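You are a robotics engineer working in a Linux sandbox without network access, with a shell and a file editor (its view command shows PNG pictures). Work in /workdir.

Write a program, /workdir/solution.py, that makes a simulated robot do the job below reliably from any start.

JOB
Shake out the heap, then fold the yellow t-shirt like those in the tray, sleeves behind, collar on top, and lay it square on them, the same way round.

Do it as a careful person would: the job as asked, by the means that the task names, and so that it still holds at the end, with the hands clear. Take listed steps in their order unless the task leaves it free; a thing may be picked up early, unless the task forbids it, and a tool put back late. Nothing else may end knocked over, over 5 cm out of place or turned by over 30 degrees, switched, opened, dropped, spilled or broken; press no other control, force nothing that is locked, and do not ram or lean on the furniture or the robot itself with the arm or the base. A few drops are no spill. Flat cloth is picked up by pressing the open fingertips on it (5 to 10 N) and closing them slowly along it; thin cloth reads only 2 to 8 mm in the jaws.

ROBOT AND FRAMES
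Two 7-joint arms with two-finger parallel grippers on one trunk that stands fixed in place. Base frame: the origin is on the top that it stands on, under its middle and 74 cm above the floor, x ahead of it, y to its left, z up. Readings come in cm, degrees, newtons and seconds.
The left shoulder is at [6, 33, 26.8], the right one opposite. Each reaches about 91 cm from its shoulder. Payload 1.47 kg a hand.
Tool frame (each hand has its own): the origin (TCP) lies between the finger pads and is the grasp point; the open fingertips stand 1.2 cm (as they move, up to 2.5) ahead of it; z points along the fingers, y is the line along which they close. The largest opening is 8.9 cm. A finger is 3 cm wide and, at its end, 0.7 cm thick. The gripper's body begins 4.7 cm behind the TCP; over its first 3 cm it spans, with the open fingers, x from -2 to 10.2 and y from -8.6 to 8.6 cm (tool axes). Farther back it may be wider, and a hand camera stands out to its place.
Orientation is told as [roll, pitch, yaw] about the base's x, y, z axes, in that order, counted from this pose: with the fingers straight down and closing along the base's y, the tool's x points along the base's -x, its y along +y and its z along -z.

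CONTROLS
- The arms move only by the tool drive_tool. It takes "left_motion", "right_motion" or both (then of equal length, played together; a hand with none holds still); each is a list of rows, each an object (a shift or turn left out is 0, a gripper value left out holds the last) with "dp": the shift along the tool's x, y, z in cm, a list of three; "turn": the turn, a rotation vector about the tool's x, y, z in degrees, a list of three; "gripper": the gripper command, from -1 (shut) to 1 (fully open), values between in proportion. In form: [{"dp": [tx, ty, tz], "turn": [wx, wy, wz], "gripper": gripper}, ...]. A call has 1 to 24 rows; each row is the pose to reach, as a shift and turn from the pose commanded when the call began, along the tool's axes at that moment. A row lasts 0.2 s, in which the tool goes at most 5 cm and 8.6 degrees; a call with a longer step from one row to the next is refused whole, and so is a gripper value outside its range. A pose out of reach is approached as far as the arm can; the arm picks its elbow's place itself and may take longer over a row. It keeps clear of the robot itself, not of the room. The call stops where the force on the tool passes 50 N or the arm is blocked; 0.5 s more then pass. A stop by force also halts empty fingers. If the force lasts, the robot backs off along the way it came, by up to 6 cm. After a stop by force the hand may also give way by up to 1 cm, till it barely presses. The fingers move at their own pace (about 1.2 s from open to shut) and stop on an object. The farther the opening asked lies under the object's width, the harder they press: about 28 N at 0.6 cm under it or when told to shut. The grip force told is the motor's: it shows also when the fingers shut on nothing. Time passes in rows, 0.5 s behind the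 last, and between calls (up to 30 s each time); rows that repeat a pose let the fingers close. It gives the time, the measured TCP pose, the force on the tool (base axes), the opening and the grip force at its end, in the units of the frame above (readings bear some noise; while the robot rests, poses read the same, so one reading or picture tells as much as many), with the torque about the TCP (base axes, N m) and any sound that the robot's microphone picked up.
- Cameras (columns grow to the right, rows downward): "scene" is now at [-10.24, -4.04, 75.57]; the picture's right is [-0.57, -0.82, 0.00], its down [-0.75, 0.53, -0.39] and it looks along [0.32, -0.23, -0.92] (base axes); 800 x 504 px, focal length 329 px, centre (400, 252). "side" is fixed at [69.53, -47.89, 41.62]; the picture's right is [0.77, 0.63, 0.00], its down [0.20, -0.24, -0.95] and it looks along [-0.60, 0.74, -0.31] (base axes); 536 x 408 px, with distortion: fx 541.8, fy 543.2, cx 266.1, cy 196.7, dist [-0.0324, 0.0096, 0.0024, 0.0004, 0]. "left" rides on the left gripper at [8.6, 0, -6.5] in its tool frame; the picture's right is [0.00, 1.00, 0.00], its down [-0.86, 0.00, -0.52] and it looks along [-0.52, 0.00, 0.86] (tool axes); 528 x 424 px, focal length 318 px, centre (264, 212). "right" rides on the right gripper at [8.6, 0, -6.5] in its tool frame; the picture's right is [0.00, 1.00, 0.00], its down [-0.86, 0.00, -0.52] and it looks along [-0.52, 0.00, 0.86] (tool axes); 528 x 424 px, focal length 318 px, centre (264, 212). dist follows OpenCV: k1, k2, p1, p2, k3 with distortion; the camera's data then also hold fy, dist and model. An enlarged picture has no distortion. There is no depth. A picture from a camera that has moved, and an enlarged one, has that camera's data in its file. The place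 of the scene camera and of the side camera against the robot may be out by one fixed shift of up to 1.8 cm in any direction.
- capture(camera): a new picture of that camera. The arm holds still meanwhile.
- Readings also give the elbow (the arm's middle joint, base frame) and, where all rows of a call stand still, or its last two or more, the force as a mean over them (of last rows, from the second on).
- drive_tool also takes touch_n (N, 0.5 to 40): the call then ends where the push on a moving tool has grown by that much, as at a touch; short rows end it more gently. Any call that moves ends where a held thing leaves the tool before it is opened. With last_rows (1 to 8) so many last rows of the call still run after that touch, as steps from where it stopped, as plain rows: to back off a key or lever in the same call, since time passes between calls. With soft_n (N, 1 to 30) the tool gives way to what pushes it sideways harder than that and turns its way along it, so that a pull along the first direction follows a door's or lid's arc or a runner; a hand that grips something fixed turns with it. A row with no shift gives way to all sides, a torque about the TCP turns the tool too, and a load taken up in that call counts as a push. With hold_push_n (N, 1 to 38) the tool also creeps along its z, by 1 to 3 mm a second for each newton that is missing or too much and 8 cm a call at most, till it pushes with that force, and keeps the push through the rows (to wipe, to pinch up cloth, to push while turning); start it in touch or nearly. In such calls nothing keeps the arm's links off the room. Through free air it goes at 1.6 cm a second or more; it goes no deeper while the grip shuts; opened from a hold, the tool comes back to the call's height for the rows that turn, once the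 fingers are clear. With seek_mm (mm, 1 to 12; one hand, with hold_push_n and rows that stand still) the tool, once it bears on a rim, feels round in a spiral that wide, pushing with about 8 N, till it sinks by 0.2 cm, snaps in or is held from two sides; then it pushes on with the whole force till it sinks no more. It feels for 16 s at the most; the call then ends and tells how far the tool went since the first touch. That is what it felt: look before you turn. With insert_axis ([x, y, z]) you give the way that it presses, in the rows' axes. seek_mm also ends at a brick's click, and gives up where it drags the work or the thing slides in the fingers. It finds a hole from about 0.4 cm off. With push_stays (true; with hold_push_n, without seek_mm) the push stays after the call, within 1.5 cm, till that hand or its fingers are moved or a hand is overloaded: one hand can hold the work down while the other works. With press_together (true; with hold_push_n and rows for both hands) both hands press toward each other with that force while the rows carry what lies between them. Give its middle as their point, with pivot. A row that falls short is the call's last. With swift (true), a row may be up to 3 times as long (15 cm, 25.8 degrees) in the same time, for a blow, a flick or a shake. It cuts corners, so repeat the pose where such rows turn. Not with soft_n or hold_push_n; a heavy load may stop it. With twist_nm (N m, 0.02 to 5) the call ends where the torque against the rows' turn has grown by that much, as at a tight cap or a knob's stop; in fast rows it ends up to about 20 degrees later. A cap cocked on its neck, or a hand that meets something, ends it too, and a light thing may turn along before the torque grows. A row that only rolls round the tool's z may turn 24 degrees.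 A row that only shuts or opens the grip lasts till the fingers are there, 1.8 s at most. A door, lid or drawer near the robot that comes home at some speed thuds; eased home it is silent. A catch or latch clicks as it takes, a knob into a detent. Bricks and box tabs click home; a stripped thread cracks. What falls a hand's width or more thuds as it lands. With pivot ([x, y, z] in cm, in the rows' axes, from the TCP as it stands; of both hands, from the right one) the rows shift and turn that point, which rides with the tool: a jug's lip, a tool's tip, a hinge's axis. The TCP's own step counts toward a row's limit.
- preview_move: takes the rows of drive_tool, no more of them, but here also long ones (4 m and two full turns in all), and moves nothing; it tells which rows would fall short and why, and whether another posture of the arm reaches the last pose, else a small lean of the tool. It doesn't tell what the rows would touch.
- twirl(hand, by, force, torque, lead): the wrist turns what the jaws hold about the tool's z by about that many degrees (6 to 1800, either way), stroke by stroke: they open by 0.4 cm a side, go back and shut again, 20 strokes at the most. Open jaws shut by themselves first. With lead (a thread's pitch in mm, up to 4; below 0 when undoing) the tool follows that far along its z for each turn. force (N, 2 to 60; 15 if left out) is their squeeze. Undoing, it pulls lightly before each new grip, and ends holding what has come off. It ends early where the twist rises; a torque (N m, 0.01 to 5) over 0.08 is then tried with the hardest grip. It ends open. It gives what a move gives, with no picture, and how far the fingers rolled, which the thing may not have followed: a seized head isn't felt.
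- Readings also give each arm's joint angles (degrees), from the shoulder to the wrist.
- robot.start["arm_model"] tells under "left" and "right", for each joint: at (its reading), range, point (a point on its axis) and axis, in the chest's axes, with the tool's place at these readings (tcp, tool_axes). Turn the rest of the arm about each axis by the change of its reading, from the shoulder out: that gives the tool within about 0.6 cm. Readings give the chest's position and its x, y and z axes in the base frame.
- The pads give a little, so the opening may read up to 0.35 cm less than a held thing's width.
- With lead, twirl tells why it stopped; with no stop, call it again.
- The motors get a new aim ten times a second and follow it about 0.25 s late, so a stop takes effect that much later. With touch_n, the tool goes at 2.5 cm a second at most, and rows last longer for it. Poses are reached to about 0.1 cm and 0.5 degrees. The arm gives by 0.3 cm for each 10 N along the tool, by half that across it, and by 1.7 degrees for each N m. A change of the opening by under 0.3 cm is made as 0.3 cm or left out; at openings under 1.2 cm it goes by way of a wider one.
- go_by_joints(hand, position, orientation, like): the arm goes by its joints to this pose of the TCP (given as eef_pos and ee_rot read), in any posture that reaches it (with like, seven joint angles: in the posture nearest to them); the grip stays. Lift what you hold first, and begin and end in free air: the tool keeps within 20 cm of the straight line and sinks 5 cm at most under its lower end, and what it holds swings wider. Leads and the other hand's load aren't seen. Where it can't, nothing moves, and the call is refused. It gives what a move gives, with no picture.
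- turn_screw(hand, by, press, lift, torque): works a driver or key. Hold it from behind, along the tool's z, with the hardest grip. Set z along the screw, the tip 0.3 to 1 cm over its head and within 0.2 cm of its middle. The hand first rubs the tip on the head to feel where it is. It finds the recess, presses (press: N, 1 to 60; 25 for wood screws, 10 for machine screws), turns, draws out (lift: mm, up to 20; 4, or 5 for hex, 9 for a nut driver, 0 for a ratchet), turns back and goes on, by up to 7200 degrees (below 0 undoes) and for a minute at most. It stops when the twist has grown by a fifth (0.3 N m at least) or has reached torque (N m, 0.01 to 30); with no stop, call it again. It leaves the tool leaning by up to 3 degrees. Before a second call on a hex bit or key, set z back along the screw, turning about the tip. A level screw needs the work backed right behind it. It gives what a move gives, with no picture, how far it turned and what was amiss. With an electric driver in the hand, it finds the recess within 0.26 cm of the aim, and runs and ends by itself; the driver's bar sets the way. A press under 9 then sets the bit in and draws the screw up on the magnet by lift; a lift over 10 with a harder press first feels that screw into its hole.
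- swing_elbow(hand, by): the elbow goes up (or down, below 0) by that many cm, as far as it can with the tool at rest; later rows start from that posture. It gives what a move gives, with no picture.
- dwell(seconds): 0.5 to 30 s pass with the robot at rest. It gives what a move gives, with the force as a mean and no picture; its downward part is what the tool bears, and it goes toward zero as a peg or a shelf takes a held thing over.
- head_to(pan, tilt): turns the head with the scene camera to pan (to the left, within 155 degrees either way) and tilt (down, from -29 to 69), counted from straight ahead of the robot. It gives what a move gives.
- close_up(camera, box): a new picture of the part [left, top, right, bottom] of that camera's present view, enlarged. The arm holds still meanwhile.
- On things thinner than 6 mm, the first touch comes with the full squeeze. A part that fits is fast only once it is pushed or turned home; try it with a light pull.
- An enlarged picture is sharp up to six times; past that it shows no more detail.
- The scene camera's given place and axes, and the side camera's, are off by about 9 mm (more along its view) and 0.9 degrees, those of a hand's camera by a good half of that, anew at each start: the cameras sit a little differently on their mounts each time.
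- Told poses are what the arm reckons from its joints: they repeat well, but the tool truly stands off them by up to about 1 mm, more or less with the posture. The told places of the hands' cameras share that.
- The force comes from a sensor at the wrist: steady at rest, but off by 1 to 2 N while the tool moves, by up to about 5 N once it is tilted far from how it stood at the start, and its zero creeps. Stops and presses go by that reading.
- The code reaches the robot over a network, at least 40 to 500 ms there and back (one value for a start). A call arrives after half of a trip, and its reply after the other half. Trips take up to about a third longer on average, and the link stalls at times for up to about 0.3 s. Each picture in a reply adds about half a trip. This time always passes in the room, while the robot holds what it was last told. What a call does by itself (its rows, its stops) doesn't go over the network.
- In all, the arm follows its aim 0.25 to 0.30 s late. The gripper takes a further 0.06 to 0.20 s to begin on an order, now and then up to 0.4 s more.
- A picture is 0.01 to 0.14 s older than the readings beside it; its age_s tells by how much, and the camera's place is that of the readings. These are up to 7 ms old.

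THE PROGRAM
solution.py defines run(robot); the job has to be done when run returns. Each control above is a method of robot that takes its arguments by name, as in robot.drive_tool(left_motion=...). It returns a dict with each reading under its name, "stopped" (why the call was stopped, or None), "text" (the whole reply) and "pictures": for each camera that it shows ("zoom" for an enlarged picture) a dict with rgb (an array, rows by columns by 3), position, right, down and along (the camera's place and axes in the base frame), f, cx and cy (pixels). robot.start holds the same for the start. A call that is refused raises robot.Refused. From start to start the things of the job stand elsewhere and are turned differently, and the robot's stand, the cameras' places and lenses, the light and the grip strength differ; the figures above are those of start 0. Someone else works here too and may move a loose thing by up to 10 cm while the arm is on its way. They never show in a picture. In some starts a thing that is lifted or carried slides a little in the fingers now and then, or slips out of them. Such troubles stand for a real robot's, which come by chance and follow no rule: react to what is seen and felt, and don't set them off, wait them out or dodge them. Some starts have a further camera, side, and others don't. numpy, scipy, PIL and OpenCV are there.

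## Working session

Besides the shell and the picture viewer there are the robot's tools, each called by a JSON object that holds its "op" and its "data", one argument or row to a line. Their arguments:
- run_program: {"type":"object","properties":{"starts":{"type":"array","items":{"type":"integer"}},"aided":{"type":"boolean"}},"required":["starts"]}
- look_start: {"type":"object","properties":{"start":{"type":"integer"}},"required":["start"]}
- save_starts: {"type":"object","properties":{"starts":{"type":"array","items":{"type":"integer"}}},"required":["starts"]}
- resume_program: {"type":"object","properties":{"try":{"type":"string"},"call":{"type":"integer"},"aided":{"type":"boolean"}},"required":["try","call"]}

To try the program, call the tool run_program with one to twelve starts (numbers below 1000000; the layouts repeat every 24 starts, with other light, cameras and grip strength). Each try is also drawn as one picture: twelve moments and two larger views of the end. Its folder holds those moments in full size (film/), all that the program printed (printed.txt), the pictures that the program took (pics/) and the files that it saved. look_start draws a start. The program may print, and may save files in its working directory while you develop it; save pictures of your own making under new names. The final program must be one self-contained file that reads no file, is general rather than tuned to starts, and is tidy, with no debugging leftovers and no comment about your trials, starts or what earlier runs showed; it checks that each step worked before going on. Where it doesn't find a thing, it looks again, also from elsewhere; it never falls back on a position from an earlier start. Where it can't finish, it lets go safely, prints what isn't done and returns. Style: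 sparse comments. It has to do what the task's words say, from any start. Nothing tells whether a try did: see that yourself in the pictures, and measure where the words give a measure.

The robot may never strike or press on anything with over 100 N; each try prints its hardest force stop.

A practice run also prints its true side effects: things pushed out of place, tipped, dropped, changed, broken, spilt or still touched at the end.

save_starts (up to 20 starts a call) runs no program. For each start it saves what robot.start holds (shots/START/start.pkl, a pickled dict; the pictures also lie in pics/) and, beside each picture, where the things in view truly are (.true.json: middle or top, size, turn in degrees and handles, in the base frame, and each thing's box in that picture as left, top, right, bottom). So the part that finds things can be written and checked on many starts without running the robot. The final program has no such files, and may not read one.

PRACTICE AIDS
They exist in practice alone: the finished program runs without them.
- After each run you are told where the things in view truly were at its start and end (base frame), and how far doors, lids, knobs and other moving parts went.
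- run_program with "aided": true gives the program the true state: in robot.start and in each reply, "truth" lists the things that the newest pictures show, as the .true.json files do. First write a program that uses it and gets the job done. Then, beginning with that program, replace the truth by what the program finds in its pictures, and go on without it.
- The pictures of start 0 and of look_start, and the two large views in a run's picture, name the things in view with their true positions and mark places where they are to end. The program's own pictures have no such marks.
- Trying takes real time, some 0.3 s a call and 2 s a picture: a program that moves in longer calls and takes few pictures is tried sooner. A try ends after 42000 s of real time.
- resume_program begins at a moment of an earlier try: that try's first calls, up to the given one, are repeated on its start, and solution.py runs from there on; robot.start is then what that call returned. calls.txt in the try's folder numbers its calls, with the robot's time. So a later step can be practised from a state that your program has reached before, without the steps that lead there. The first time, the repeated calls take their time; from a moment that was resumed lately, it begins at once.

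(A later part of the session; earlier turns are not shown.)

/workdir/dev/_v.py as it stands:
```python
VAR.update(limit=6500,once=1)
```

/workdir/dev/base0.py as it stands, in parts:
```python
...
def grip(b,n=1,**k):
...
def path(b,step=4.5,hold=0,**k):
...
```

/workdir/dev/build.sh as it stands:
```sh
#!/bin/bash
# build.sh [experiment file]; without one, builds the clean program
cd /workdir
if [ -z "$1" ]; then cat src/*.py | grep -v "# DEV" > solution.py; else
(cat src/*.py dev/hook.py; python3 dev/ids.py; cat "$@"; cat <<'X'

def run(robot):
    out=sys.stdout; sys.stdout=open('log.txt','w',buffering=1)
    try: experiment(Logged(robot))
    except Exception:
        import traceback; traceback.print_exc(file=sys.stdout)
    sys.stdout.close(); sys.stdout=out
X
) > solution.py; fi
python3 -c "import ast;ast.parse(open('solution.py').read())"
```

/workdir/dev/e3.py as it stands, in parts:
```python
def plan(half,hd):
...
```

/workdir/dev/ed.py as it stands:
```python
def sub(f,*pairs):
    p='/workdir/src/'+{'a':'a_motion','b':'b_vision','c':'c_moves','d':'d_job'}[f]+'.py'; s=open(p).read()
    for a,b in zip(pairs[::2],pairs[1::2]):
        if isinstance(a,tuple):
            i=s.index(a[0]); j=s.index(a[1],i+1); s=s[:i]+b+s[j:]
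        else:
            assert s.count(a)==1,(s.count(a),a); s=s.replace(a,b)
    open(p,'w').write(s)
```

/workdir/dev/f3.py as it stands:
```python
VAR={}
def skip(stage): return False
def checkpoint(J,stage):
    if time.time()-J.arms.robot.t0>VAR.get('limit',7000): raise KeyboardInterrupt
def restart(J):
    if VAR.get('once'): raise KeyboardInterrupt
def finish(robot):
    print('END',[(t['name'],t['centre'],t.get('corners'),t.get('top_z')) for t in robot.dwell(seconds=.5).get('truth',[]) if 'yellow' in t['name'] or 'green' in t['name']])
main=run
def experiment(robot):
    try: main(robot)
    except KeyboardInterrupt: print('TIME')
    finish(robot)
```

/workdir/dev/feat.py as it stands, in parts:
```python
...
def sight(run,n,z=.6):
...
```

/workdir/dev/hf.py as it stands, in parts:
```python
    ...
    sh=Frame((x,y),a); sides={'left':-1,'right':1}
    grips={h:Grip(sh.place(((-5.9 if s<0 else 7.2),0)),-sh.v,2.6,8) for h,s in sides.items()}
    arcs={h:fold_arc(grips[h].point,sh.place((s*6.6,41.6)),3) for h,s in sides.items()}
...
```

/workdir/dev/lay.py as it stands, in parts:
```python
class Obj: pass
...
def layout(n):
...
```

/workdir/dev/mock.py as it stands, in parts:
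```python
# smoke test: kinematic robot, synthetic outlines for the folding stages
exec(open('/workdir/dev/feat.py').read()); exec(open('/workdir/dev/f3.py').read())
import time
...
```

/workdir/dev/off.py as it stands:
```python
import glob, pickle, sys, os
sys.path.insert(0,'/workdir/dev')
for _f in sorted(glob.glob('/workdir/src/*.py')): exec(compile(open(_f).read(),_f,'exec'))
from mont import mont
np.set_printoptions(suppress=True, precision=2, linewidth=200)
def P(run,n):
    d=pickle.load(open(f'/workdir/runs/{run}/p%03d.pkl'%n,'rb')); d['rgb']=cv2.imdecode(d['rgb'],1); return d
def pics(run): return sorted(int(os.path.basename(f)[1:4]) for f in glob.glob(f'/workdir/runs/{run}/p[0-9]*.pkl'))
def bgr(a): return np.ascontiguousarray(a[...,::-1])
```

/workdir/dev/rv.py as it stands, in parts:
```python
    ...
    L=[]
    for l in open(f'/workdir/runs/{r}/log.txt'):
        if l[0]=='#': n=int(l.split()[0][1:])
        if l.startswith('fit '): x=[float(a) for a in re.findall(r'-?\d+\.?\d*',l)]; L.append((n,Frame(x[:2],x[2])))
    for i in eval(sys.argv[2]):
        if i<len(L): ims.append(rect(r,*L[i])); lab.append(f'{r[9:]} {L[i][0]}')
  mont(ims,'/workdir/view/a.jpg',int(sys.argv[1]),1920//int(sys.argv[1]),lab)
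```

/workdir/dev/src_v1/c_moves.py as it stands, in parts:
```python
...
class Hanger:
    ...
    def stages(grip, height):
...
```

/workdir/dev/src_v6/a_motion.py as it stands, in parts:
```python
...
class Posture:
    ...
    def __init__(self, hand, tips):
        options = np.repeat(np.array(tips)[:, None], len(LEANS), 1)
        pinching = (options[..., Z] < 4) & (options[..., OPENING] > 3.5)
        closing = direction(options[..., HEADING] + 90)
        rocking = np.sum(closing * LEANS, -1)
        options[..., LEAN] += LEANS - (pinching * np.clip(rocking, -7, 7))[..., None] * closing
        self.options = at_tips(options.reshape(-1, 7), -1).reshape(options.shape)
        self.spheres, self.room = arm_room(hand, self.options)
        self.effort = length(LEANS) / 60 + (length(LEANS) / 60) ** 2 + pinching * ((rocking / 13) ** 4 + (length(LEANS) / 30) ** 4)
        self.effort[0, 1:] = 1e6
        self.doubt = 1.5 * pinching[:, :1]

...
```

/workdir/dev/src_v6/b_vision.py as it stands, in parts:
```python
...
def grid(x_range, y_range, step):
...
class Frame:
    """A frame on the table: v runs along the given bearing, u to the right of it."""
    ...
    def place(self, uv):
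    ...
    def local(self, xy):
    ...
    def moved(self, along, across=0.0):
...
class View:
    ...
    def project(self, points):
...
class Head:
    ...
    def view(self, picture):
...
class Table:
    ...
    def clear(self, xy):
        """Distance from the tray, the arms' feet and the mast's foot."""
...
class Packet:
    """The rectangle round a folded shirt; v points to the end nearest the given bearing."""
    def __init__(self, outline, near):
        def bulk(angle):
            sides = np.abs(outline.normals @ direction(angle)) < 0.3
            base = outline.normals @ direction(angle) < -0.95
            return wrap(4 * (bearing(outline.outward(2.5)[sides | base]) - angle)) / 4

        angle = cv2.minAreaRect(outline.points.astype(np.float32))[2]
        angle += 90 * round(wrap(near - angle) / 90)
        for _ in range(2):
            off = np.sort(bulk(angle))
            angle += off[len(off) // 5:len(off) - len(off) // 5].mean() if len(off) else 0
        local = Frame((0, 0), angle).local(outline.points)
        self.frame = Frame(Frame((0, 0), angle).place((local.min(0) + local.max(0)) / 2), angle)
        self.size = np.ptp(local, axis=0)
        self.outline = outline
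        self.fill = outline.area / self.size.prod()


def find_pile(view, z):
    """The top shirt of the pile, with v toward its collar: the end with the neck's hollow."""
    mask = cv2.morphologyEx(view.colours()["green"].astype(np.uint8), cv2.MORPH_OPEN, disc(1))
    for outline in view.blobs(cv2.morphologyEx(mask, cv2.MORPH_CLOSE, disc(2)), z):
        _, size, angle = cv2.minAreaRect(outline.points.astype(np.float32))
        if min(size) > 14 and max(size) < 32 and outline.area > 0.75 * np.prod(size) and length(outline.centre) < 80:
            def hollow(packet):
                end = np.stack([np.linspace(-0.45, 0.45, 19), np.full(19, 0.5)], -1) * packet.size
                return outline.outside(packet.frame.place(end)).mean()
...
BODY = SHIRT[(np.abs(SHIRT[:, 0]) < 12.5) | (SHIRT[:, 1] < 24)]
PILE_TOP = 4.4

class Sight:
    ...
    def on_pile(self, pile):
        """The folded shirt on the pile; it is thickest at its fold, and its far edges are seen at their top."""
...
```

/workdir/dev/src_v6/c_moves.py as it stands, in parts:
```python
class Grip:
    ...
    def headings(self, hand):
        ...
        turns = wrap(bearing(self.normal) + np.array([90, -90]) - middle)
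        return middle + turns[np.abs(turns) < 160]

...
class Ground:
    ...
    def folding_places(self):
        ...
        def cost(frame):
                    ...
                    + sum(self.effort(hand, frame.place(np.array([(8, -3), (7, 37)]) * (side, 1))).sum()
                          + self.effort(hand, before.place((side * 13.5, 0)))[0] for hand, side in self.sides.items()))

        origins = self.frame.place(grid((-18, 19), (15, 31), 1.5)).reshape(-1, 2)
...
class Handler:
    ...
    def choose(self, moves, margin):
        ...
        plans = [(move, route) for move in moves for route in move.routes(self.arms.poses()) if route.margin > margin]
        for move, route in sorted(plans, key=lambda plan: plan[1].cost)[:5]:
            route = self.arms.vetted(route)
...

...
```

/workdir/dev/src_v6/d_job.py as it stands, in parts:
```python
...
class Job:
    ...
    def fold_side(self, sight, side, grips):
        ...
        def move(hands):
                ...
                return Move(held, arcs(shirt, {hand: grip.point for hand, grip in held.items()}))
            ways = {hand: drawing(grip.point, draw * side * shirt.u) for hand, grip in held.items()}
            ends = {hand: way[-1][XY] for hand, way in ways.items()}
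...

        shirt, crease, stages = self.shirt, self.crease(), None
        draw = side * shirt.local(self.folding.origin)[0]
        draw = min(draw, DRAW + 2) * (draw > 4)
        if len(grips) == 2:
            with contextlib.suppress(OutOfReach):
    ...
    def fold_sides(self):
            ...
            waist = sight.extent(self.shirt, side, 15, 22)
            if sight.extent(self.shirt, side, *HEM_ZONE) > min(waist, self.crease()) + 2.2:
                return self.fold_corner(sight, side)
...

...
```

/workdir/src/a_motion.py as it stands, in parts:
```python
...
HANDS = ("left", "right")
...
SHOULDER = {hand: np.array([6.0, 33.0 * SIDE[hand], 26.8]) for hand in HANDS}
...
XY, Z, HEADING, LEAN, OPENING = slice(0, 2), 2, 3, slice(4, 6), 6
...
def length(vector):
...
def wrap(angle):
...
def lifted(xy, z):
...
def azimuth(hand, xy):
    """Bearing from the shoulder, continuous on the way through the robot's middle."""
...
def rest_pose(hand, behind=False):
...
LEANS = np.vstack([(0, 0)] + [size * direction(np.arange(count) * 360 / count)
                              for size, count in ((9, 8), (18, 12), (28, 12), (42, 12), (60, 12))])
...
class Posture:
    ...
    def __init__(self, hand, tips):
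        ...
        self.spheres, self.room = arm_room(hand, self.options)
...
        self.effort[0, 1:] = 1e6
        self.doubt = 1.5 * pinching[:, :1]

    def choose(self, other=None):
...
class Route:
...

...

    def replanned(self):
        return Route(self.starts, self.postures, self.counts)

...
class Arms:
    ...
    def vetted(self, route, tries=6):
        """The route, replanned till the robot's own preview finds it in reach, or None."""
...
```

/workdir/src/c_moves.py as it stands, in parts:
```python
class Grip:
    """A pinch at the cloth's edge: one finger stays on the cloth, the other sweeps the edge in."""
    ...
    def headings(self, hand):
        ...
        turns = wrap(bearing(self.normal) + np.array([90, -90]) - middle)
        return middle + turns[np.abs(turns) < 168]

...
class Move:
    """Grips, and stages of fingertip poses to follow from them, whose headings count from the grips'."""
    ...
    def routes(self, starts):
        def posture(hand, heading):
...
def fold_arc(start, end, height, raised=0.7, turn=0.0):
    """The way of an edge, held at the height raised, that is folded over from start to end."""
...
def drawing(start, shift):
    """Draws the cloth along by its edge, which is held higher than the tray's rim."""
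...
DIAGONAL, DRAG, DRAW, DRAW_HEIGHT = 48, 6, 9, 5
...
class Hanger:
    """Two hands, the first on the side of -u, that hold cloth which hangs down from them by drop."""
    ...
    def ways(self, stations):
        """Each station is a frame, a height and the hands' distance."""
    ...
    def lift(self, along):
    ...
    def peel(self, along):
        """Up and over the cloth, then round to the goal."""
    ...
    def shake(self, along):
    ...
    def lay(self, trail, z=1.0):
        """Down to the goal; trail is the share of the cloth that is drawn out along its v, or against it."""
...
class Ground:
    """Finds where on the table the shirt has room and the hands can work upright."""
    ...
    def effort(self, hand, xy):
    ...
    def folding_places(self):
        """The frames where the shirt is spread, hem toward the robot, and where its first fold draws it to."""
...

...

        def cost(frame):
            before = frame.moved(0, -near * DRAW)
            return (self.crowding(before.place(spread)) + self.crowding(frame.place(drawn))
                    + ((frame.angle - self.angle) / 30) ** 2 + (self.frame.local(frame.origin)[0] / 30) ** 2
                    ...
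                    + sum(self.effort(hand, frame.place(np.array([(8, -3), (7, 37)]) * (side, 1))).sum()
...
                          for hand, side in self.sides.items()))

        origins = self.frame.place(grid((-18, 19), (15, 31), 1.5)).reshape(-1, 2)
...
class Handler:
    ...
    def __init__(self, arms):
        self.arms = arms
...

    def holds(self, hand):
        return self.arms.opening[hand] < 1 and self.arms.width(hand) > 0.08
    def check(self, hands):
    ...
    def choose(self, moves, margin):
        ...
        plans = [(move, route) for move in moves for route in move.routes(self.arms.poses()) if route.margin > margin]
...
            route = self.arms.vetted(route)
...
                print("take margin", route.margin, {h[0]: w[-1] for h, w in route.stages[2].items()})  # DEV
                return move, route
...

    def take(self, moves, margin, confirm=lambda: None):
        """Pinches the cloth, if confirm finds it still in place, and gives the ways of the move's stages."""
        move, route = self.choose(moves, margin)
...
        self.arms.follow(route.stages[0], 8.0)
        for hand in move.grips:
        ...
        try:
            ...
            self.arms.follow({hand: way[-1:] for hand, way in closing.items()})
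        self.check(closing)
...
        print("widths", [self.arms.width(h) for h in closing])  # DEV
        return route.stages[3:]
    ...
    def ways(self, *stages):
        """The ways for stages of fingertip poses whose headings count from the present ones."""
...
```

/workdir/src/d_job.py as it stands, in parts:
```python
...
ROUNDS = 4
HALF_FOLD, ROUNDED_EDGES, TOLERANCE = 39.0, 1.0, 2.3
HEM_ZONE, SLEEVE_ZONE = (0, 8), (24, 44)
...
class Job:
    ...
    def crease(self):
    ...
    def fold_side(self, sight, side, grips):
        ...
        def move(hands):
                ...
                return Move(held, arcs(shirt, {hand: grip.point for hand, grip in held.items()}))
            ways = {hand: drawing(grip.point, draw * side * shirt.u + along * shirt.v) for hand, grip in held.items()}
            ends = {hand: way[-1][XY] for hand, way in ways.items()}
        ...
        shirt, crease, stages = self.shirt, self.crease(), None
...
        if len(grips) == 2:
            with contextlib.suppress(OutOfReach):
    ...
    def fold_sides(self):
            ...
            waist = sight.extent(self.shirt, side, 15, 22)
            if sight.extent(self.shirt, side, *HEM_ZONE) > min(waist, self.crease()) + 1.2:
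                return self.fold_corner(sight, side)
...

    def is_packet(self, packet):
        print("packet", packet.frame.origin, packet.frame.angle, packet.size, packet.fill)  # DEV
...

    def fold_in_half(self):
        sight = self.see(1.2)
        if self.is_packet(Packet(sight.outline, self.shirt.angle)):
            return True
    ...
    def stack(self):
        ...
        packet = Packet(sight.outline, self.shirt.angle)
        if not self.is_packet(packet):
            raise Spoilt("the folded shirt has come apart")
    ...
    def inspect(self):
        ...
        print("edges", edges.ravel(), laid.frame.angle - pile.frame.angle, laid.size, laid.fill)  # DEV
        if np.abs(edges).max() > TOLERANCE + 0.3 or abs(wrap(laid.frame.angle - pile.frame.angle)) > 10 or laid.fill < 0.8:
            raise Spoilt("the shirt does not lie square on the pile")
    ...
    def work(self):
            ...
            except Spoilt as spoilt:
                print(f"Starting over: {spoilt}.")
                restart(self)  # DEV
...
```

```bash
cd /workdir && python3 - <<'E'
exec(open('dev/ed.py').read())
sub('a','''        self.effort = length(LEANS) / 60 + (length(LEANS) / 60) ** 2 + pinching * ((rocking / 13) ** 4 + (length(LEANS) / 30) ** 4)
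''','''        askew = pinching * ((rocking / 13) ** 4 + (length(LEANS) / 30) ** 4)
        self.unfit = askew > 3.5
        self.effort = length(LEANS) / 60 + (length(LEANS) / 60) ** 2 + askew + 12 * self.unfit
''',
'''    def replanned(self):
''','''    def resembles(self, other):
        return self.ways.keys() == other.ways.keys() and self.counts == other.counts and all(
            np.median(length(way[:, :4] - other.ways[hand][:, :4])) < 10 for hand, way in self.ways.items())

    def replanned(self):
''')
sub('c','np.abs(turns) < 160]','np.abs(turns) < 168]',
'''        self.arms = arms

    def holds''','''        self.arms = arms
        self.failed = []

    def holds''',
('        for move, route in sorted(plans','                print("take'),
'''        plans.sort(key=lambda plan: plan[1].cost + 30 * sum(map(plan[1].resembles, self.failed)))
        for move, route in plans[:5]:
            route = self.arms.vetted(route)
            if route and not any(posture.unfit[posture.chain].any() for posture in route.postures.values()):
''',
'''        move, route = self.choose(moves, margin)
''','''        move, route = self.choose(moves, margin)
        self.failed.append(route)
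''',
'''        self.check(closing)
''','''        self.check(closing)
        self.failed.clear()
''',
'''        def cost(frame):
            before = frame.moved(0, -near * DRAW)
''','''        def twist(frame, hand, side):
            turn = wrap(frame.angle - azimuth(hand, frame.place((7 * side, 0)))) - 90 * side
            return (max(abs(turn) - 148, 0) / 5) ** 2

        def cost(frame):
            before = frame.moved(0, -near * DRAW)
''',
'''                          + self.effort(hand, before.place((side * 13.5, 0)))[0] for hand, side in self.sides.items()))
''','''                          + self.effort(hand, before.place((side * 13.5, 0)))[0] + twist(frame, hand, side)
                          for hand, side in self.sides.items()))
''')
sub('d','min(waist, self.crease()) + 2.2','min(waist, self.crease()) + 1.2',
'drawing(grip.point, draw * side * shirt.u)','drawing(grip.point, draw * side * shirt.u + along * shirt.v)',
'''        draw = side * shirt.local(self.folding.origin)[0]
        draw = min(draw, DRAW + 2) * (draw > 4)
''','''        draw, along = shirt.local(self.folding.origin) * (side, 1)
        draw, along = min(draw, DRAW + 2) * (draw > 4), np.clip(along + 1.5, -2, 2)
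''')
E
cat dev/lay.py; cat > dev/plan.py <<'E'
exec(open('/workdir/dev/off.py').read()); exec(open('/workdir/dev/lay.py').read())
import time
print('layout  F  | hem side1 side2 half stack')
for n in [int(x) for x in sys.argv[1:]] or range(24):
    T=layout(n); b=T.pile.frame.origin[0]<5; t=time.time(); G=Ground(T,b); S,F=G.folding_places(); t=time.time()-t
    R={h:rest_pose(h,b) for h in HANDS}; out=[]
    def ev(*ms,st=R):
        r=min((r for m in ms for r in m.routes(st)),key=lambda r:r.cost); out.append('%.1f/%d/%d%s'%(r.margin,max(length(w[-1][LEAN]) for w in r.stages[2].values()),max(length(w[-1][LEAN]) for w in r.stages[-1].values()),'X'*any(p.unfit[p.chain].any() for p in r.postures.values())))
    def hem(A,B,o=1,tr=1):
        g={h:Grip(A.place((o*s*13.5,0)),-A.v) for h,s in G.sides.items()}; H=Hanger({h:x.point for h,x in g.items()},27.4,42,Frame(B.moved(1.5).origin,B.angle+180*(tr<0))); return Move(g,H.lift(20*tr),H.shake(20*tr),H.lay(tr))
    ev(hem(S.moved(6),S))
    s=int(np.sign(S.local(F.origin)[0]))
    def side(A,s,hs,d):
        g=dict(zip(hs,[Grip(A.place((s*(20 if d else 23),31)),s*A.u,1.6),Grip(A.place((s*15.9,3.5)),s*A.u,1.9)]))
        B=A.moved(0,s*d); st=[{h:drawing(x.point,s*d*A.u) for h,x in g.items()}] if d else []
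        return Move(g,*st,{h:fold_arc(x.point+s*d*A.u,B.place(A.local(x.point)*(-1,1)+(s*18.5,0)),2) for h,x in g.items()})
    ev(side(S,s,HANDS,DRAW),side(S,s,HANDS[::-1],DRAW)); ev(side(F,-s,HANDS,0),side(F,-s,HANDS[::-1],0))
    g={h:Grip(F.place((s*6.3,-.5)),-F.v,2.6,8) for h,s in G.sides.items()}; ev(Move(g,{h:fold_arc(x.point,x.point+39*F.v,3) for h,x in g.items()}))
    g={h:Grip(F.place((s*7.3,22.5)),-F.v,4,8) for h,s in G.sides.items()}; p=T.pile
    H=Hanger({h:x.point for h,x in g.items()},14.7,20.5,Frame(p.frame.place((0,-7.5)),p.frame.angle+180)); ev(Move(g,H.peel(-20.5),H.lay(-1,6.5)))
    print(n,'%.1fs'%t,F.origin,F.angle,*out,flush=True)
E
timeout 500 python3 dev/plan.py | head -30
```

```text
class Obj: pass
PILES={0:(-31.3,-19.6,72),1:(-21.8,-21.2,98),2:(-23.7,-20.1,114),3:(45.3,-28.7,156),4:(-23,-20,110),5:(-25,-21.7,96),6:(-27,-24,100),7:(-29,-22,85),8:(-19.6,-19.8,94),9:(54.1,-27.3,155),10:(-26.5,-21.2,92),11:(-22,-22.2,92),12:(-15.1,-22.8,96),13:(-26.6,-18.1,111),14:(-17,-25,89),15:(-27,-22.7,80),16:(-22.1,-21.6,81),17:(-22,-21,105),18:(42.3,-31.8,170),19:(-24.3,-14.8,110),20:(40.1,-29.8,201),21:(-20,-19,105),22:(31.4,-22.1,104),23:(-27.4,-17.4,116)}
def layout(n):
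    x,y,a=PILES[n]; p=Obj(); p.frame=Frame((x,y),a); p.size=np.array([18.9,22.9]); p.top=4.7
    T=Table.__new__(Table); T.frame=Frame((0,0),0); T.pile=p
    T.front,T.left,T.right={3:(67,41,110),18:(67,41,110),20:(67,41,110),9:(77,40.5,110),22:(90,38,48),0:(41,44,42),16:(41,44,42),19:(51,44,42)}.get(n,(46,44,42))
    T.back=126-T.front
    return T
layout  F  | hem side1 side2 half stack
0 1.5s [-25.5  15. ] 186.0 2.2/9/0 2.3/9/18 -2.6/11/42 1.9/12/28 2.2/8/18
1 1.3s [-24.   9.] 186.0 2.3/9/0 2.5/4/9 -0.7/11/18 2.2/9/18 2.5/28/59
2 1.2s [-25.5  10.5] 186.0 2.1/9/0 2.9/4/18 -1.2/11/28 2.5/9/28 1.7/28/59
3 1.3s [22.5  4.5] 0.0 2.4/18/9 5.7/4/0 2.2/4/0 0.9/9/0 2.8/8/18
4 1.1s [-25.5  10.5] 186.0 2.1/9/0 2.9/4/18 -1.2/11/28 2.5/9/28 1.7/28/59
5 1.2s [-24.    7.5] 186.0 1.7/9/0 2.9/4/9 0.2/11/18 1.8/10/18 1.7/28/41
6 1.1s [-24.    7.5] 186.0 1.7/9/0 2.9/4/9 0.2/11/18 1.8/10/18 1.4/28/41
7 1.3s [-21.    7.5] 174.0 2.0/9/0 2.4/4/18 -0.9/23/9 2.0/6/28 1.9/28/41
8 1.2s [-25.5   9. ] 186.0 2.0/9/0 2.8/4/9 -0.7/11/28 2.4/9/28 1.1/28/42
9 1.3s [30.  6.] 0.0 2.4/9/0 3.0/4/0 2.5/4/9 2.0/6/9 2.0/8/28
10 1.1s [-24.   9.] 186.0 2.3/9/0 2.5/4/9 -0.7/11/18 2.2/9/18 2.2/28/41
11 1.2s [-24.    7.5] 186.0 1.7/9/0 2.9/4/9 0.2/11/18 1.8/10/18 2.2/28/59
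12 1.1s [-24.   6.] 186.0 0.8/9/0 2.6/4/9 0.8/25/18 2.4/9/18 0.7/28/59
13 1.3s [-25.5  13.5] 186.0 2.2/9/0 2.7/4/18 -2.3/11/28 1.6/12/28 1.9/28/41
14 1.2s [-24.   6.] 186.0 0.8/9/0 2.6/4/9 0.8/25/18 2.4/9/18 1.2/28/59
15 1.3s [-21.    7.5] 174.0 2.0/9/0 2.4/4/18 -0.9/23/9 2.0/6/28 2.4/28/41
16 1.2s [-24.   10.5] 186.0 2.8/9/0 3.0/4/9 -1.5/11/18 2.0/9/18 2.0/28/41
17 1.3s [-24.   9.] 186.0 2.3/9/0 2.5/4/9 -0.7/11/18 2.2/9/18 2.3/28/59
18 1.2s [22.5 -1.5] 0.0 2.6/9/9 4.9/4/0 4.1/4/0 1.2/6/0 2.7/12/18
19 1.3s [-27.  15.] 186.0 1.0/9/0 2.2/9/18 -2.9/11/42 1.6/12/28 0.9/28/28
20 1.2s [22.5  3. ] 0.0 2.7/9/9 5.5/4/0 2.7/4/0 0.8/9/0 1.8/8/18
21 1.3s [-24.   10.5] 186.0 2.8/9/0 3.0/4/9 -1.5/11/18 2.0/9/18 1.3/28/42
22 1.1s [30.  10.5] -6.0 1.8/9/0 4.1/4/0 2.1/9/28 2.6/10/9 2.5/19/42
23 1.2s [-27.  15.] 186.0 1.0/9/0 2.2/9/18 -2.9/11/42 1.6/12/28 2.1/28/41
```

```bash
cd /workdir && python3 - <<'E'
exec(open('dev/ed.py').read())
sub('c',('        def twist(frame','        def cost(frame):\n            before'),
'''        def twist(frame, hand, side):
            """Near its shoulder a hand on the hem has to turn its camera away from the other hand."""
            point = frame.place((7 * side, 0))
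            turn = wrap(frame.angle - azimuth(hand, point)) - 90 * side
            return (max(abs(turn) - 148, 0) / 5) ** 2 * (length(point - SHOULDER[hand][:2]) < 40)

''')
E
timeout 500 python3 dev/plan.py | head -30; sed -i 's/^for x,y,a in .*/for x,y,a in [(22,4.5,0),(22,4.5,2),(22,4.5,-2),(22.5,3,1),(22,-1.5,1.5)]:/; s/(-5.9 if s<0 else 7.2),0/s*6.3,0/' dev/hf.py && echo "    r=min(Move(grips,arcs).routes(starts),key=lambda r:r.cost); [print('       ',p.margins) for p in r.postures.values()]" >> dev/hf.py; python3 dev/hf.py | head -40
```

```text
layout  F  | hem side1 side2 half stack
0 1.3s [-24.  15.] 186.0 2.6/9/9 3.3/4/18 -3.0/11/42 0.9/12/28 1.7/8/18
1 1.2s [-24.   9.] 186.0 2.3/9/0 2.5/4/9 -0.7/11/18 2.2/9/18 2.5/28/59
2 1.2s [-28.5  10.5] 198.0 0.5/4/0 2.7/4/9 -0.8/16/42 2.6/19/28 2.3/11/59
3 1.1s [22.5  4.5] 0.0 2.4/18/9 5.7/4/0 2.2/4/0 0.9/9/0 2.8/8/18
4 1.3s [-28.5   9. ] 198.0 0.9/4/0 3.3/4/9 -0.4/16/42 1.4/12/28 2.3/11/59
5 1.2s [-24.    7.5] 186.0 1.7/9/0 2.9/4/9 0.2/11/18 1.8/10/18 1.7/28/41
6 1.3s [-24.    7.5] 186.0 1.7/9/0 2.9/4/9 0.2/11/18 1.8/10/18 1.4/28/41
7 1.2s [-21.    7.5] 174.0 2.0/9/0 2.4/4/18 -0.9/23/9 2.0/6/28 1.9/28/41
8 1.3s [-25.5   9. ] 186.0 2.0/9/0 2.8/4/9 -0.7/11/28 2.4/9/28 1.1/28/42
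9 1.2s [30.  6.] 0.0 2.4/9/0 3.0/4/0 2.5/4/9 2.0/6/9 2.0/8/28
10 1.2s [-24.   9.] 186.0 2.3/9/0 2.5/4/9 -0.7/11/18 2.2/9/18 2.2/28/41
11 1.2s [-24.    7.5] 186.0 1.7/9/0 2.9/4/9 0.2/11/18 1.8/10/18 2.2/28/59
12 1.3s [-24.   6.] 186.0 0.8/9/0 2.6/4/9 0.8/25/18 2.4/9/18 0.7/28/59
13 1.2s [-27.   13.5] 198.0 1.0/9/0 2.7/4/9 -1.3/16/41 2.5/19/28 1.9/11/41
14 1.3s [-24.   6.] 186.0 0.8/9/0 2.6/4/9 0.8/25/18 2.4/9/18 1.2/28/59
15 1.2s [-21.    7.5] 174.0 2.0/9/0 2.4/4/18 -0.9/23/9 2.0/6/28 2.4/28/41
16 1.4s [-24.   10.5] 186.0 2.8/9/0 3.0/4/9 -1.5/11/18 2.0/9/18 2.0/28/41
17 1.2s [-24.   9.] 192.0 1.3/4/0 2.4/4/9 -0.3/15/27 2.6/10/18 2.3/11/59
18 1.4s [22.5 -1.5] 0.0 2.6/9/9 4.9/4/0 4.1/4/0 1.2/6/0 2.7/12/18
19 1.3s [-25.5  16.5] 198.0 1.3/9/9 2.5/4/9 -2.4/16/42 1.4/19/18 0.9/11/28
20 1.5s [22.5  3. ] 0.0 2.7/9/9 5.5/4/0 2.7/4/0 0.8/9/0 1.8/8/18
21 1.4s [-28.5  10.5] 198.0 0.5/4/0 2.7/4/9 -0.8/16/42 2.6/19/28 1.3/11/42
22 1.2s [30. 12.] -12.0 2.6/9/0 5.5/4/0 1.5/9/18 2.6/10/9 2.2/19/42
23 1.3s [-28.5  15. ] 204.0 1.7/9/0 3.4/4/9 -3.2/16/42 1.5/19/28 2.1/11/41
[[-175.0, 175.0], [-116.0, 118.0], [-175.0, 175.0], [-3.0, 181.0], [-175.0, 175.0], [-95.0, 178.0], [-175.0, 175.0]]
22 4.5 0
    m 0.9 c 26.0 [array([ 90. ,   0.6,   9. , 143.4]), array([ -90. ,    0.6,    9. , -152.8])]
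    m 0.2 c 36.7 [array([ 90.,  -8.,  28., 143.]), array([90., -8.,  0., 27.])]
    m 0.2 c 42.0 [array([-90.,  -8.,  28., -37.]), array([ -90. ,   -6. ,    0. , -152.9])]
        [ 8.9 11.4 13.  11.5 11.4  8.9  3.   3.   0.2  0.4  2.3  2.4  2.5  2.5  2.6  2.7  2.7  2.8]
        [ 8.9 12.2 15.4 14.6 11.   6.2  3.3  3.5  2.2  2.2  5.7  2.8  2.8  2.9  3.   3.   3.1  3.2]
22 4.5 2
    m 1.1 c 24.2 [array([ 92. ,   0.6,   8.5, 145.8]), array([ -88. ,    0.6,    8.5, -150.5])]
    m -0.1 c 39.0 [array([ 92. ,  -9. ,  27.7, 145.5]), array([92. , -6. , -0.5, 29.4])]
    m -0.1 c 41.7 [array([-88. ,  -9. ,  27.7, -34.5]), array([ -88. ,   -6. ,   -0.5, -150.6])]
        [ 8.9 11.4 12.9 11.4 11.4  8.8  2.9  2.9 -0.1  0.1  3.3  3.4  2.4  2.5  2.6  2.6  2.7  2.8]
        [ 8.9 12.2 15.5 14.6 11.3  6.5  3.9  4.   2.6  2.6  5.8  2.7  2.8  2.9  3.   3.1  3.1  3.2]
22 4.5 -2
    m 0.8 c 28.3 [array([ 88. ,   0.6,   9.5, 141. ]), array([ -92. ,    0.6,    9.5, -155.1])]
    m 0.5 c 34.7 [array([ 88. ,  -7. ,  28.2, 140.6]), array([88. , -8. ,  0.3, 24.6])]
    m 0.4 c 41.0 [array([-92. ,  -7. ,  28.2, -39.4]), array([ -92. ,   -6. ,    0.5, -155.2])]
        [ 8.9 11.4 13.1 11.6 11.5  9.   3.1  3.1  0.5  0.7  2.3  2.4  2.4  2.5  2.6  2.6  2.7  2.8]
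        [ 8.9 12.2 15.3 14.6 10.7  5.8  3.   3.1  1.8  1.8  5.7  2.7  2.8  2.9  3.   3.1  3.1  3.2]
22.5 3 1
    m 0.9 c 25.1 [array([ 91. ,   0.6,   8.7, 145.6]), array([ -89. ,    0.6,    8.7, -149.7])]
    m -0.1 c 39.7 [array([ 91. ,  -8.5,  27.9, 145.3]), array([91. , -8. , -0.1, 30. ])]
    m -0.1 c 41.3 [array([-89. ,  -8.5,  27.9, -34.7]), array([ -89. ,   -6. ,   -0.3, -149.8])]
        [ 8.9 11.5 13.5 12.2 12.4  9.8  2.9  2.9 -0.1  0.1  2.3  2.4  2.4  2.5  2.6  2.6  2.7  2.8]
        [ 8.9 12.  15.1 14.7 11.4  6.6  4.   4.1  2.6  2.6  5.7  2.8  2.8  2.9  3.   3.1  3.1  3.2]
22 -1.5 1.5
    m 0.9 c 20.6 [array([ 91.5,  -6. ,  -0.4, 152.3]), array([ -88.5,   -6. ,   -0.4, -145.9])]
    m -0.4 c 46.7 [array([ 91.5, -10. ,  15.6, 151.9]), array([91.5, -8. , -0.2, 34. ])]
    m -0.5 c 46.9 [array([-88.5, -10. ,  15.6, -28.1]), array([ -88.5,   -8. ,   -0.2, -146. ])]
        [ 8.9 11.9 14.5 13.9 11.1  8.7  2.4  2.4  1.  -0.4  2.3  2.4  2.4  2.5  2.6  2.6  2.7  2.8]
        [ 8.9 11.7 13.8 12.7 11.9  7.2  2.5  4.8  2.2  2.1  2.7  2.7  2.8  2.9  3.   3.1  3.1  3.2]
```

```bash
cd /workdir && cat dev/off.py | head -40; cat > dev/jut.py <<'E'
exec(open('/workdir/dev/feat.py').read())
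import re
np.set_printoptions(precision=1,suppress=True)
def juts(p):
    L=p.frame.local(p.outline.points); out=[]
    for s in (-1,1):
        side=s*L[(s*L[:,0]>0)&(np.abs(L[:,1])<0.36*p.size[1]),0]
        out.append(p.size[0]/2-np.median(side))
    base=-L[(L[:,1]<0)&(np.abs(L[:,0])<0.36*p.size[0]),1]
    return np.array(out+[p.size[1]/2-np.median(base)])
ims=[]
for pre in sys.argv[1:]:
  for d in sorted(glob.glob('/workdir/runs/'+pre+'*'),key=lambda x:int(x.split('start')[1])):
    r=os.path.basename(d); last=None
    for l in open(d+'/log.txt'):
        if l[0]=='#': n=int(l.split()[0][1:])
        f=[float(x) for x in re.findall(r'-?\d+\.?\d*',l)] if l[0]!='#' else 0
        if l.startswith('pile '): pile=Obj(); pile.frame=Frame(f[:2],f[2]); pile.size=np.array(f[3:5])
        if l.startswith('packet ') and f[4]<30: last=(n,f[2])
        if l.startswith('edges') or (l.startswith('Starting') and last):
            p=Packet(sight(r,last[0],1.2).outline,last[1]); s='%s table %s fill %.2f jut %s'%(r,p.size,p.fill,juts(p)); last=None
            if l.startswith('edges'):
                S=sight(r,n,PILE_TOP+2); q=S.on_pile(pile); s+=' | pile %s fill %.2f jut %s'%(q.size,q.fill,juts(q))
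                g=pile.frame.place(grid((-15,15),(-16,16),0.1)[:,::-1].transpose(1,0,2)); px=S.view.project(lifted(g,6.2)).astype(np.float32)
                im=cv2.remap(bgr(S.view.picture['rgb']),px[...,0],px[...,1],1); w,h=pile.size*5
                cv2.rectangle(im,(int(150-w),int(160-h)),(int(150+w),int(160+h)),(255,0,0),1); cv2.putText(im,r[9:]+' %.1f %.2f'%(juts(q).max(),q.fill),(2,14),0,.5,(255,255,255),2); ims.append(im)
            print(s)
while len(ims)%6: ims.append(ims[0]*0)
cv2.imwrite('/workdir/view/a.jpg',np.vstack([np.hstack(ims[i:i+6]) for i in range(0,len(ims),6)]))
E
python3 dev/jut.py 035 038 039
```

```text
import glob, pickle, sys, os
sys.path.insert(0,'/workdir/dev')
for _f in sorted(glob.glob('/workdir/src/*.py')): exec(compile(open(_f).read(),_f,'exec'))
from mont import mont
np.set_printoptions(suppress=True, precision=2, linewidth=200)
def P(run,n):
    d=pickle.load(open(f'/workdir/runs/{run}/p%03d.pkl'%n,'rb')); d['rgb']=cv2.imdecode(d['rgb'],1); return d
def pics(run): return sorted(int(os.path.basename(f)[1:4]) for f in glob.glob(f'/workdir/runs/{run}/p[0-9]*.pkl'))
def bgr(a): return np.ascontiguousarray(a[...,::-1])
035_start289 table [17.8 21.6] fill 0.91 jut [0.2 0.2 0.2] | pile [18.  23.3] fill 0.87 jut [0.2 0.7 0.3]
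035_start290 table [19.3 21.7] fill 0.91 jut [0.1 0.2 0.1] | pile [18.7 23.8] fill 0.86 jut [0.6 0.3 0.4]
035_start292 table [18.1 21.6] fill 0.92 jut [0.2 0.4 0.1] | pile [19.4 24. ] fill 0.87 jut [0.4 0.9 0.2]
035_start293 table [17.5 21.1] fill 0.94 jut [0.2 0.2 0.1] | pile [18.5 22.8] fill 0.84 jut [0.4 0.9 0.3]
035_start295 table [20.  22.7] fill 0.86 jut [1.  0.3 0.2] | pile [19.5 22.4] fill 0.86 jut [0.4 0.9 0.1]
035_start298 table [19.2 21.5] fill 0.91 jut [0.3 0.3 0.1] | pile [18.7 22.6] fill 0.88 jut [0.8 0.2 0.1]
035_start299 table [18.9 21.3] fill 0.93 jut [0.1 0.3 0.1] | pile [18.5 22.3] fill 0.89 jut [0.5 0.7 0.1]
035_start301 table [19.1 22. ] fill 0.92 jut [0.3 0.1 0.2] | pile [19.1 23. ] fill 0.87 jut [0.7 0.3 0.2]
035_start302 table [17.5 21.9] fill 0.94 jut [0.1 0.1 0. ] | pile [19.  22.6] fill 0.83 jut [0.9 0.7 0.4]
035_start305 table [17.8 21.7] fill 0.92 jut [0.2 0.1 0.1] | pile [18.3 23.3] fill 0.87 jut [0.7 0.6 0.3]
035_start307 table [17.4 21.9] fill 0.91 jut [0.3 0.1 0.1] | pile [16.8 21.6] fill 0.90 jut [0.3 0.1 0.1]
035_start309 table [17.1 21.3] fill 0.93 jut [0.3 0.1 0.1] | pile [18.3 21.4] fill 0.86 jut [0.7 0.5 0.2]
038_start36 table [19.8 22.4] fill 0.89 jut [0.3 0.3 0.2] | pile [19.3 23.5] fill 0.87 jut [0.3 0.7 0.8]
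039_start336 table [20.1 22.4] fill 0.91 jut [0.2 0.2 0.1] | pile [21.1 22.9] fill 0.85 jut [1.1 0.5 0.3]
039_start342 table [18.4 22.1] fill 0.91 jut [0.1 0.2 0.1] | pile [19.  22.9] fill 0.86 jut [1.2 0.3 0.1]
039_start344 table [19.1 22.6] fill 0.88 jut [0.2 0.2 0.1] | pile [18.9 22.8] fill 0.89 jut [0.2 0.5 0.2]
039_start345 table [19.3 22.7] fill 0.89 jut [0.1 0.2 0.2] | pile [20.2 23.3] fill 0.85 jut [0.9 0.8 0.3]
039_start348 table [19.  22.3] fill 0.92 jut [0.2 0.1 0.1] | pile [19.4 24. ] fill 0.85 jut [0.4 0.5 0.8]
039_start351 table [19.1 21.7] fill 0.92 jut [0.2 0.1 0.1] | pile [21.2 23. ] fill 0.81 jut [1.3 0.6 0.3]
039_start352 table [21.5 21.8] fill 0.87 jut [0.2 1.8 0.2]
039_start354 table [20.4 21.5] fill 0.91 jut [0.2 0.1 0.1] | pile [21.1 23.8] fill 0.87 jut [0.3 0.4 0.5]
039_start358 table [19.4 22. ] fill 0.93 jut [0.1 0.2 0. ] | pile [19.3 23.4] fill 0.89 jut [0.4 0.6 0.2]
039_start359 table [18.9 22. ] fill 0.93 jut [0.1 0.1 0.1] | pile [19.  22.3] fill 0.87 jut [0.4 1.  0.2]
```

View /workdir/view/a.jpg

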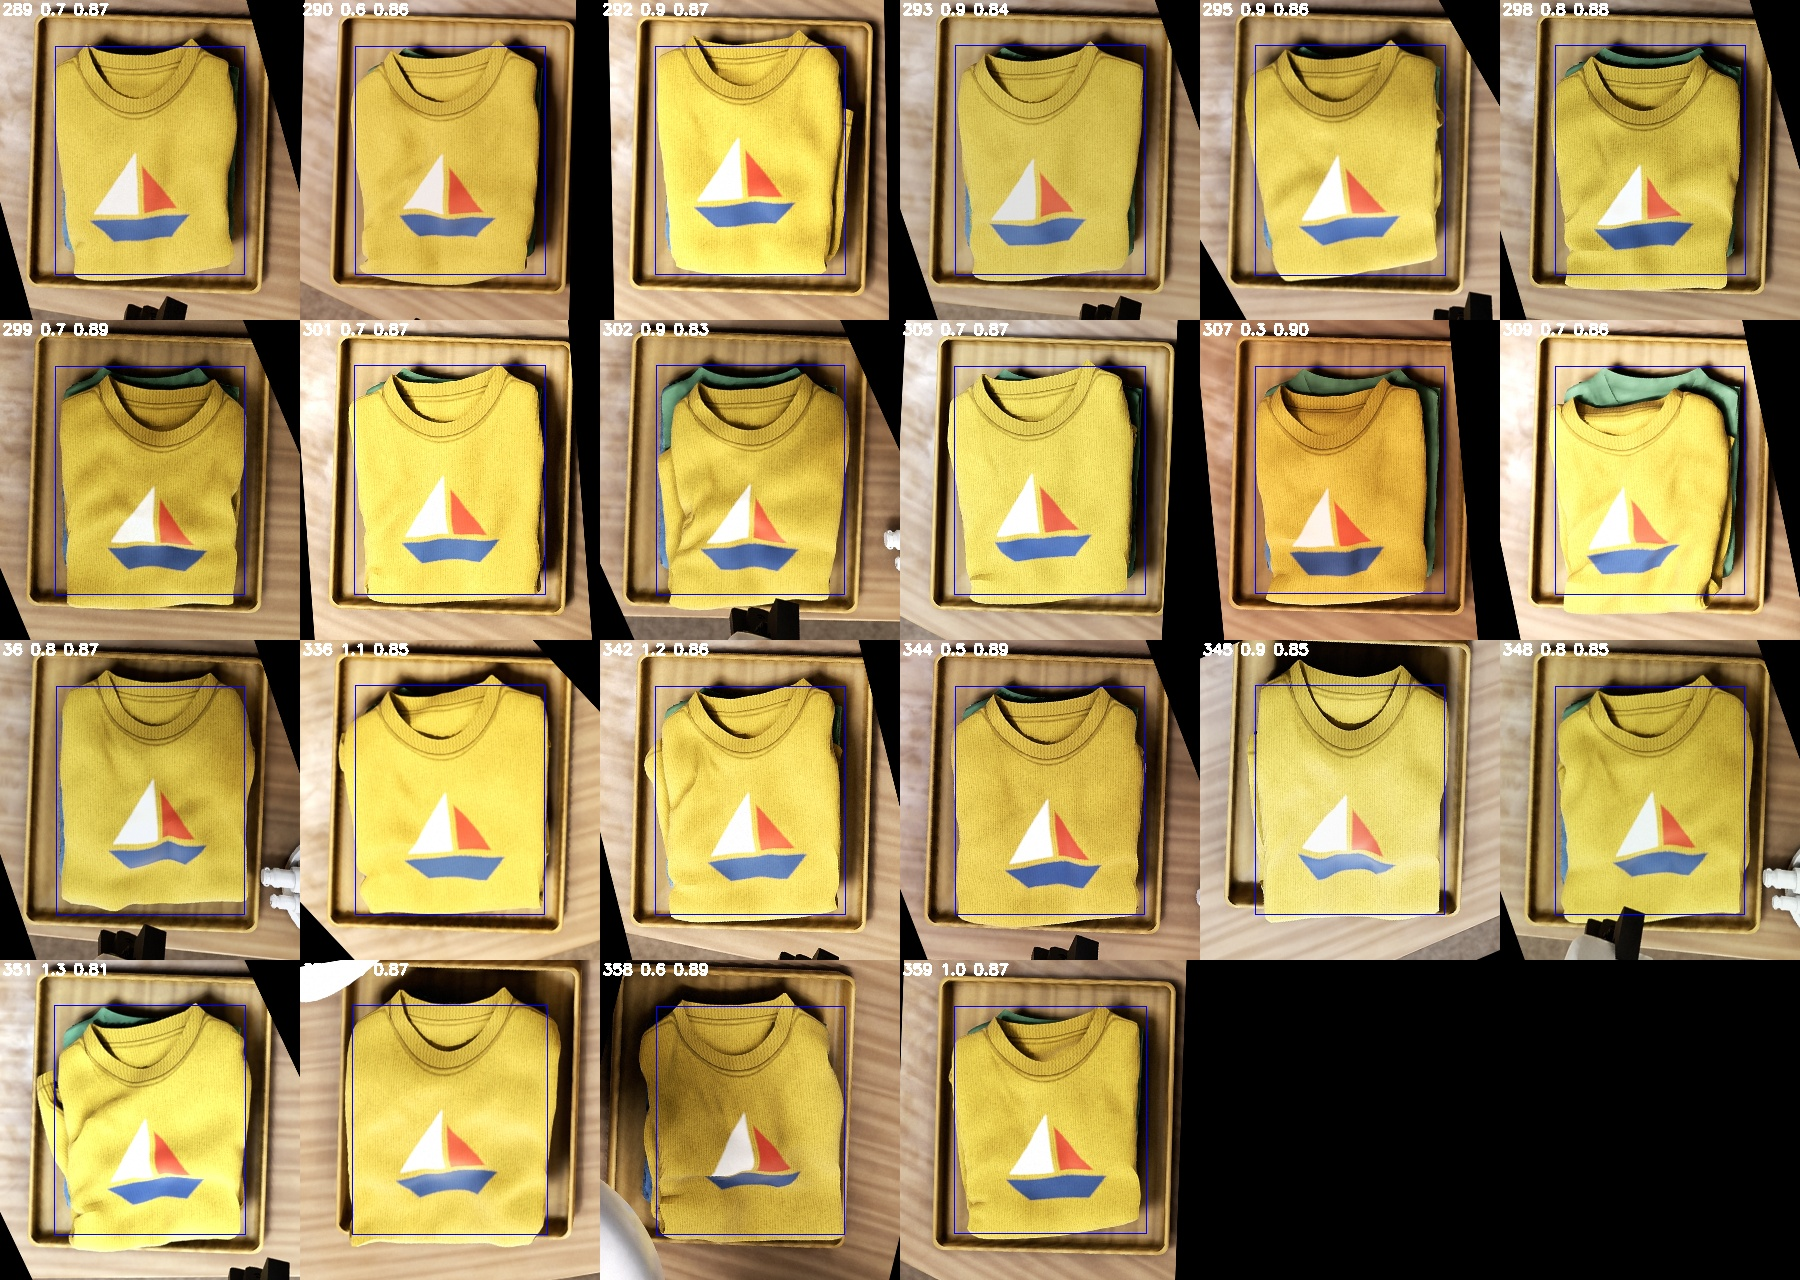

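```bash
cd /workdir && python3 - <<'E'
exec(open('dev/ed.py').read())
sub('b','''        self.fill = outline.area / self.size.prod()
''','''        self.fill = outline.area / self.size.prod()

    def jut(self):
        """How far anything sticks out beyond the long sides."""
        u, v = self.frame.local(self.outline.points).T
        return self.size[0] / 2 - min(abs(np.median(u[(side * u > 0) & (abs(v) < 0.36 * self.size[1])])) for side in (-1, 1))

    def is_like(self, pile):
        print("packet", self.frame.origin, self.frame.angle, self.size, self.fill, self.jut())  # DEV
        return np.abs(self.size - pile.size).max() < TOLERANCE and self.fill > 0.815 and self.jut() < 1.35
''','PILE_TOP = 4.4','PILE_TOP, TOLERANCE = 4.4, 2.3')
sub('d','HALF_FOLD, ROUNDED_EDGES, TOLERANCE = 39.0, 1.0, 2.3','HALF_FOLD, ROUNDED_EDGES = 39.0, 1.0',
('    def is_packet','    def fold_in_half'),'',
'self.is_packet(Packet(sight.outline, self.shirt.angle))','Packet(sight.outline, self.shirt.angle).is_like(self.table.pile)',
'self.is_packet(packet)','packet.is_like(pile)',
'np.abs(edges).max() > TOLERANCE + 0.3 or abs(wrap(laid.frame.angle - pile.frame.angle)) > 10 or laid.fill < 0.8:',
'np.abs(edges).max() > TOLERANCE or abs(wrap(laid.frame.angle - pile.frame.angle)) > 9 or not laid.is_like(pile):')
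E
python3 dev/mock.py 2>&1 | tail -12 | cut -c1-200; ls runs/039_start344/film; ls runs/039_start345/film
```

```text
STAGE stack
pile [-28.13 -20.11] 85.78573378708958 [18.82 22.59]
packet [-50.23  10.88] 174.01866182450925 [19.2 22.8] 0.9593220612298654 7.105427357601002e-15
take margin 2.3318357467651367 {'r': array([-40.36,   1.65,   2.69,  84.02,   5.05, -28.53,   6.2 ]), 'l': array([ -38.75,   16.91,    2.92, -275.98,    7.96,   -0.83,    6.2 ])}
widths [0.7, 0.7]
stack end [array([-21.1 , -27.91,   8.9 , 175.79,   9.  ,   0.  ,   0.  ]), array([ -36.41,  -25.86,    8.64, -184.21,  -14.  ,   24.25,    0.  ])]
STAGE pat_down
STAGE inspect
edges [ 0.33 -0.24  0.26 -0.29] 0.10854588728686565 [19.41 22.07] 0.9445926225064397
packet [-28.15 -20.14] 85.89427967437645 [19.41 22.07] 0.9445926225064397 0.23982380139335469
The shirt is folded and lies on the pile.
5.629655599594116
00_0s.png
01_30s.png
02_53s.png
03_86s.png
04_120s.png
05_152s.png
06_177s.png
07_207s.png
08_214s.png
09_239s.png
10_260s.png
11_297s.png
00_0s.png
01_10s.png
02_36s.png
03_54s.png
04_69s.png
05_97s.png
06_109s.png
07_132s.png
08_144s.png
09_161s.png
10_213s.png
11_218s.png
```

View /workdir/runs/039_start345/film.png

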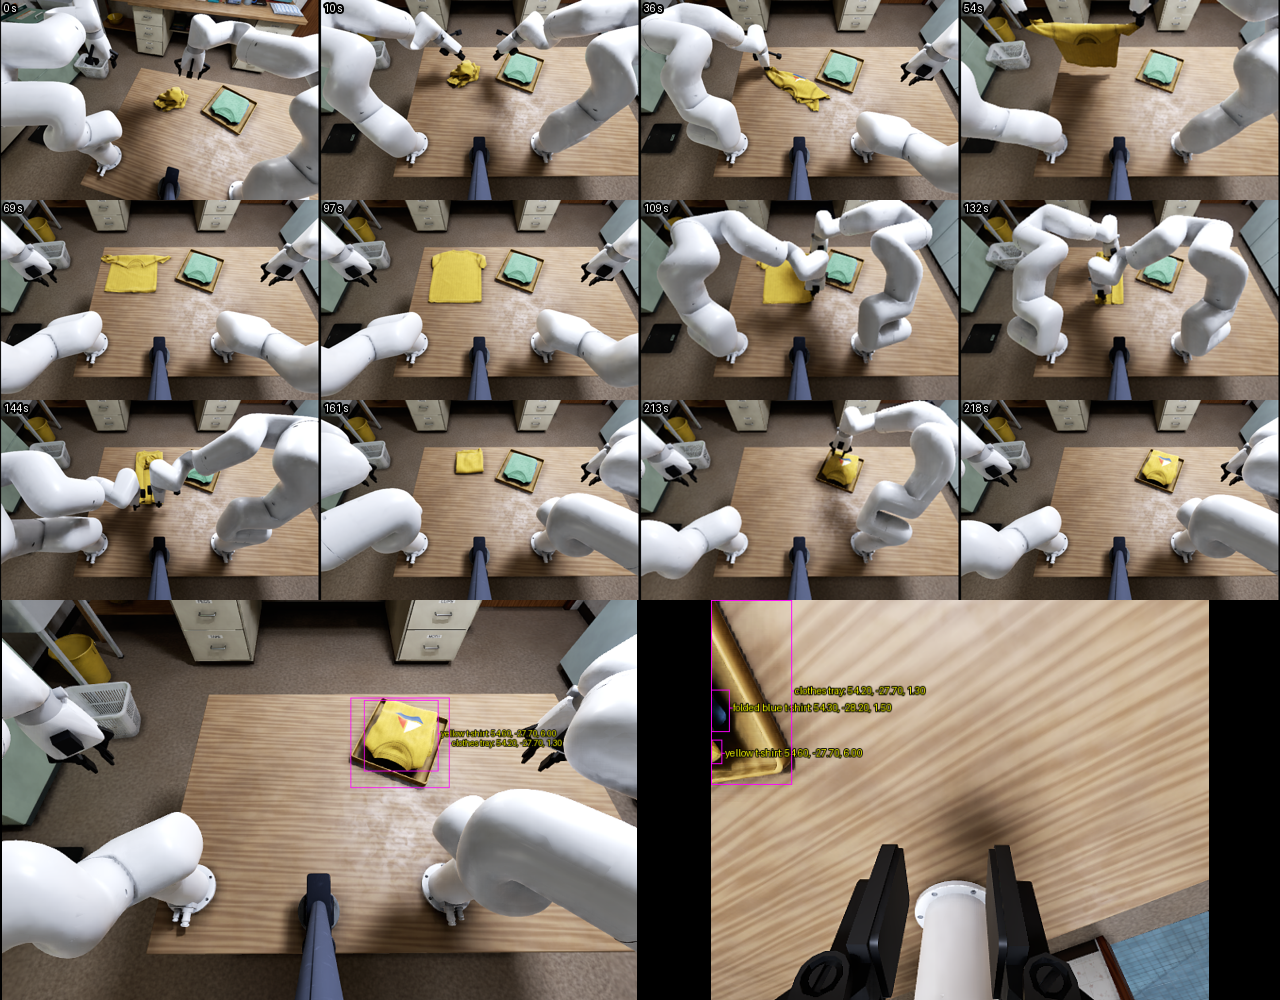

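```bash
cd /workdir && echo "VAR.update(limit=8500)" > dev/_v.py; dev/build.sh dev/f3.py dev/_v.py; rm -rf dev/src_v6; cp -r src dev/src_v6
```

```text
(no output)
```

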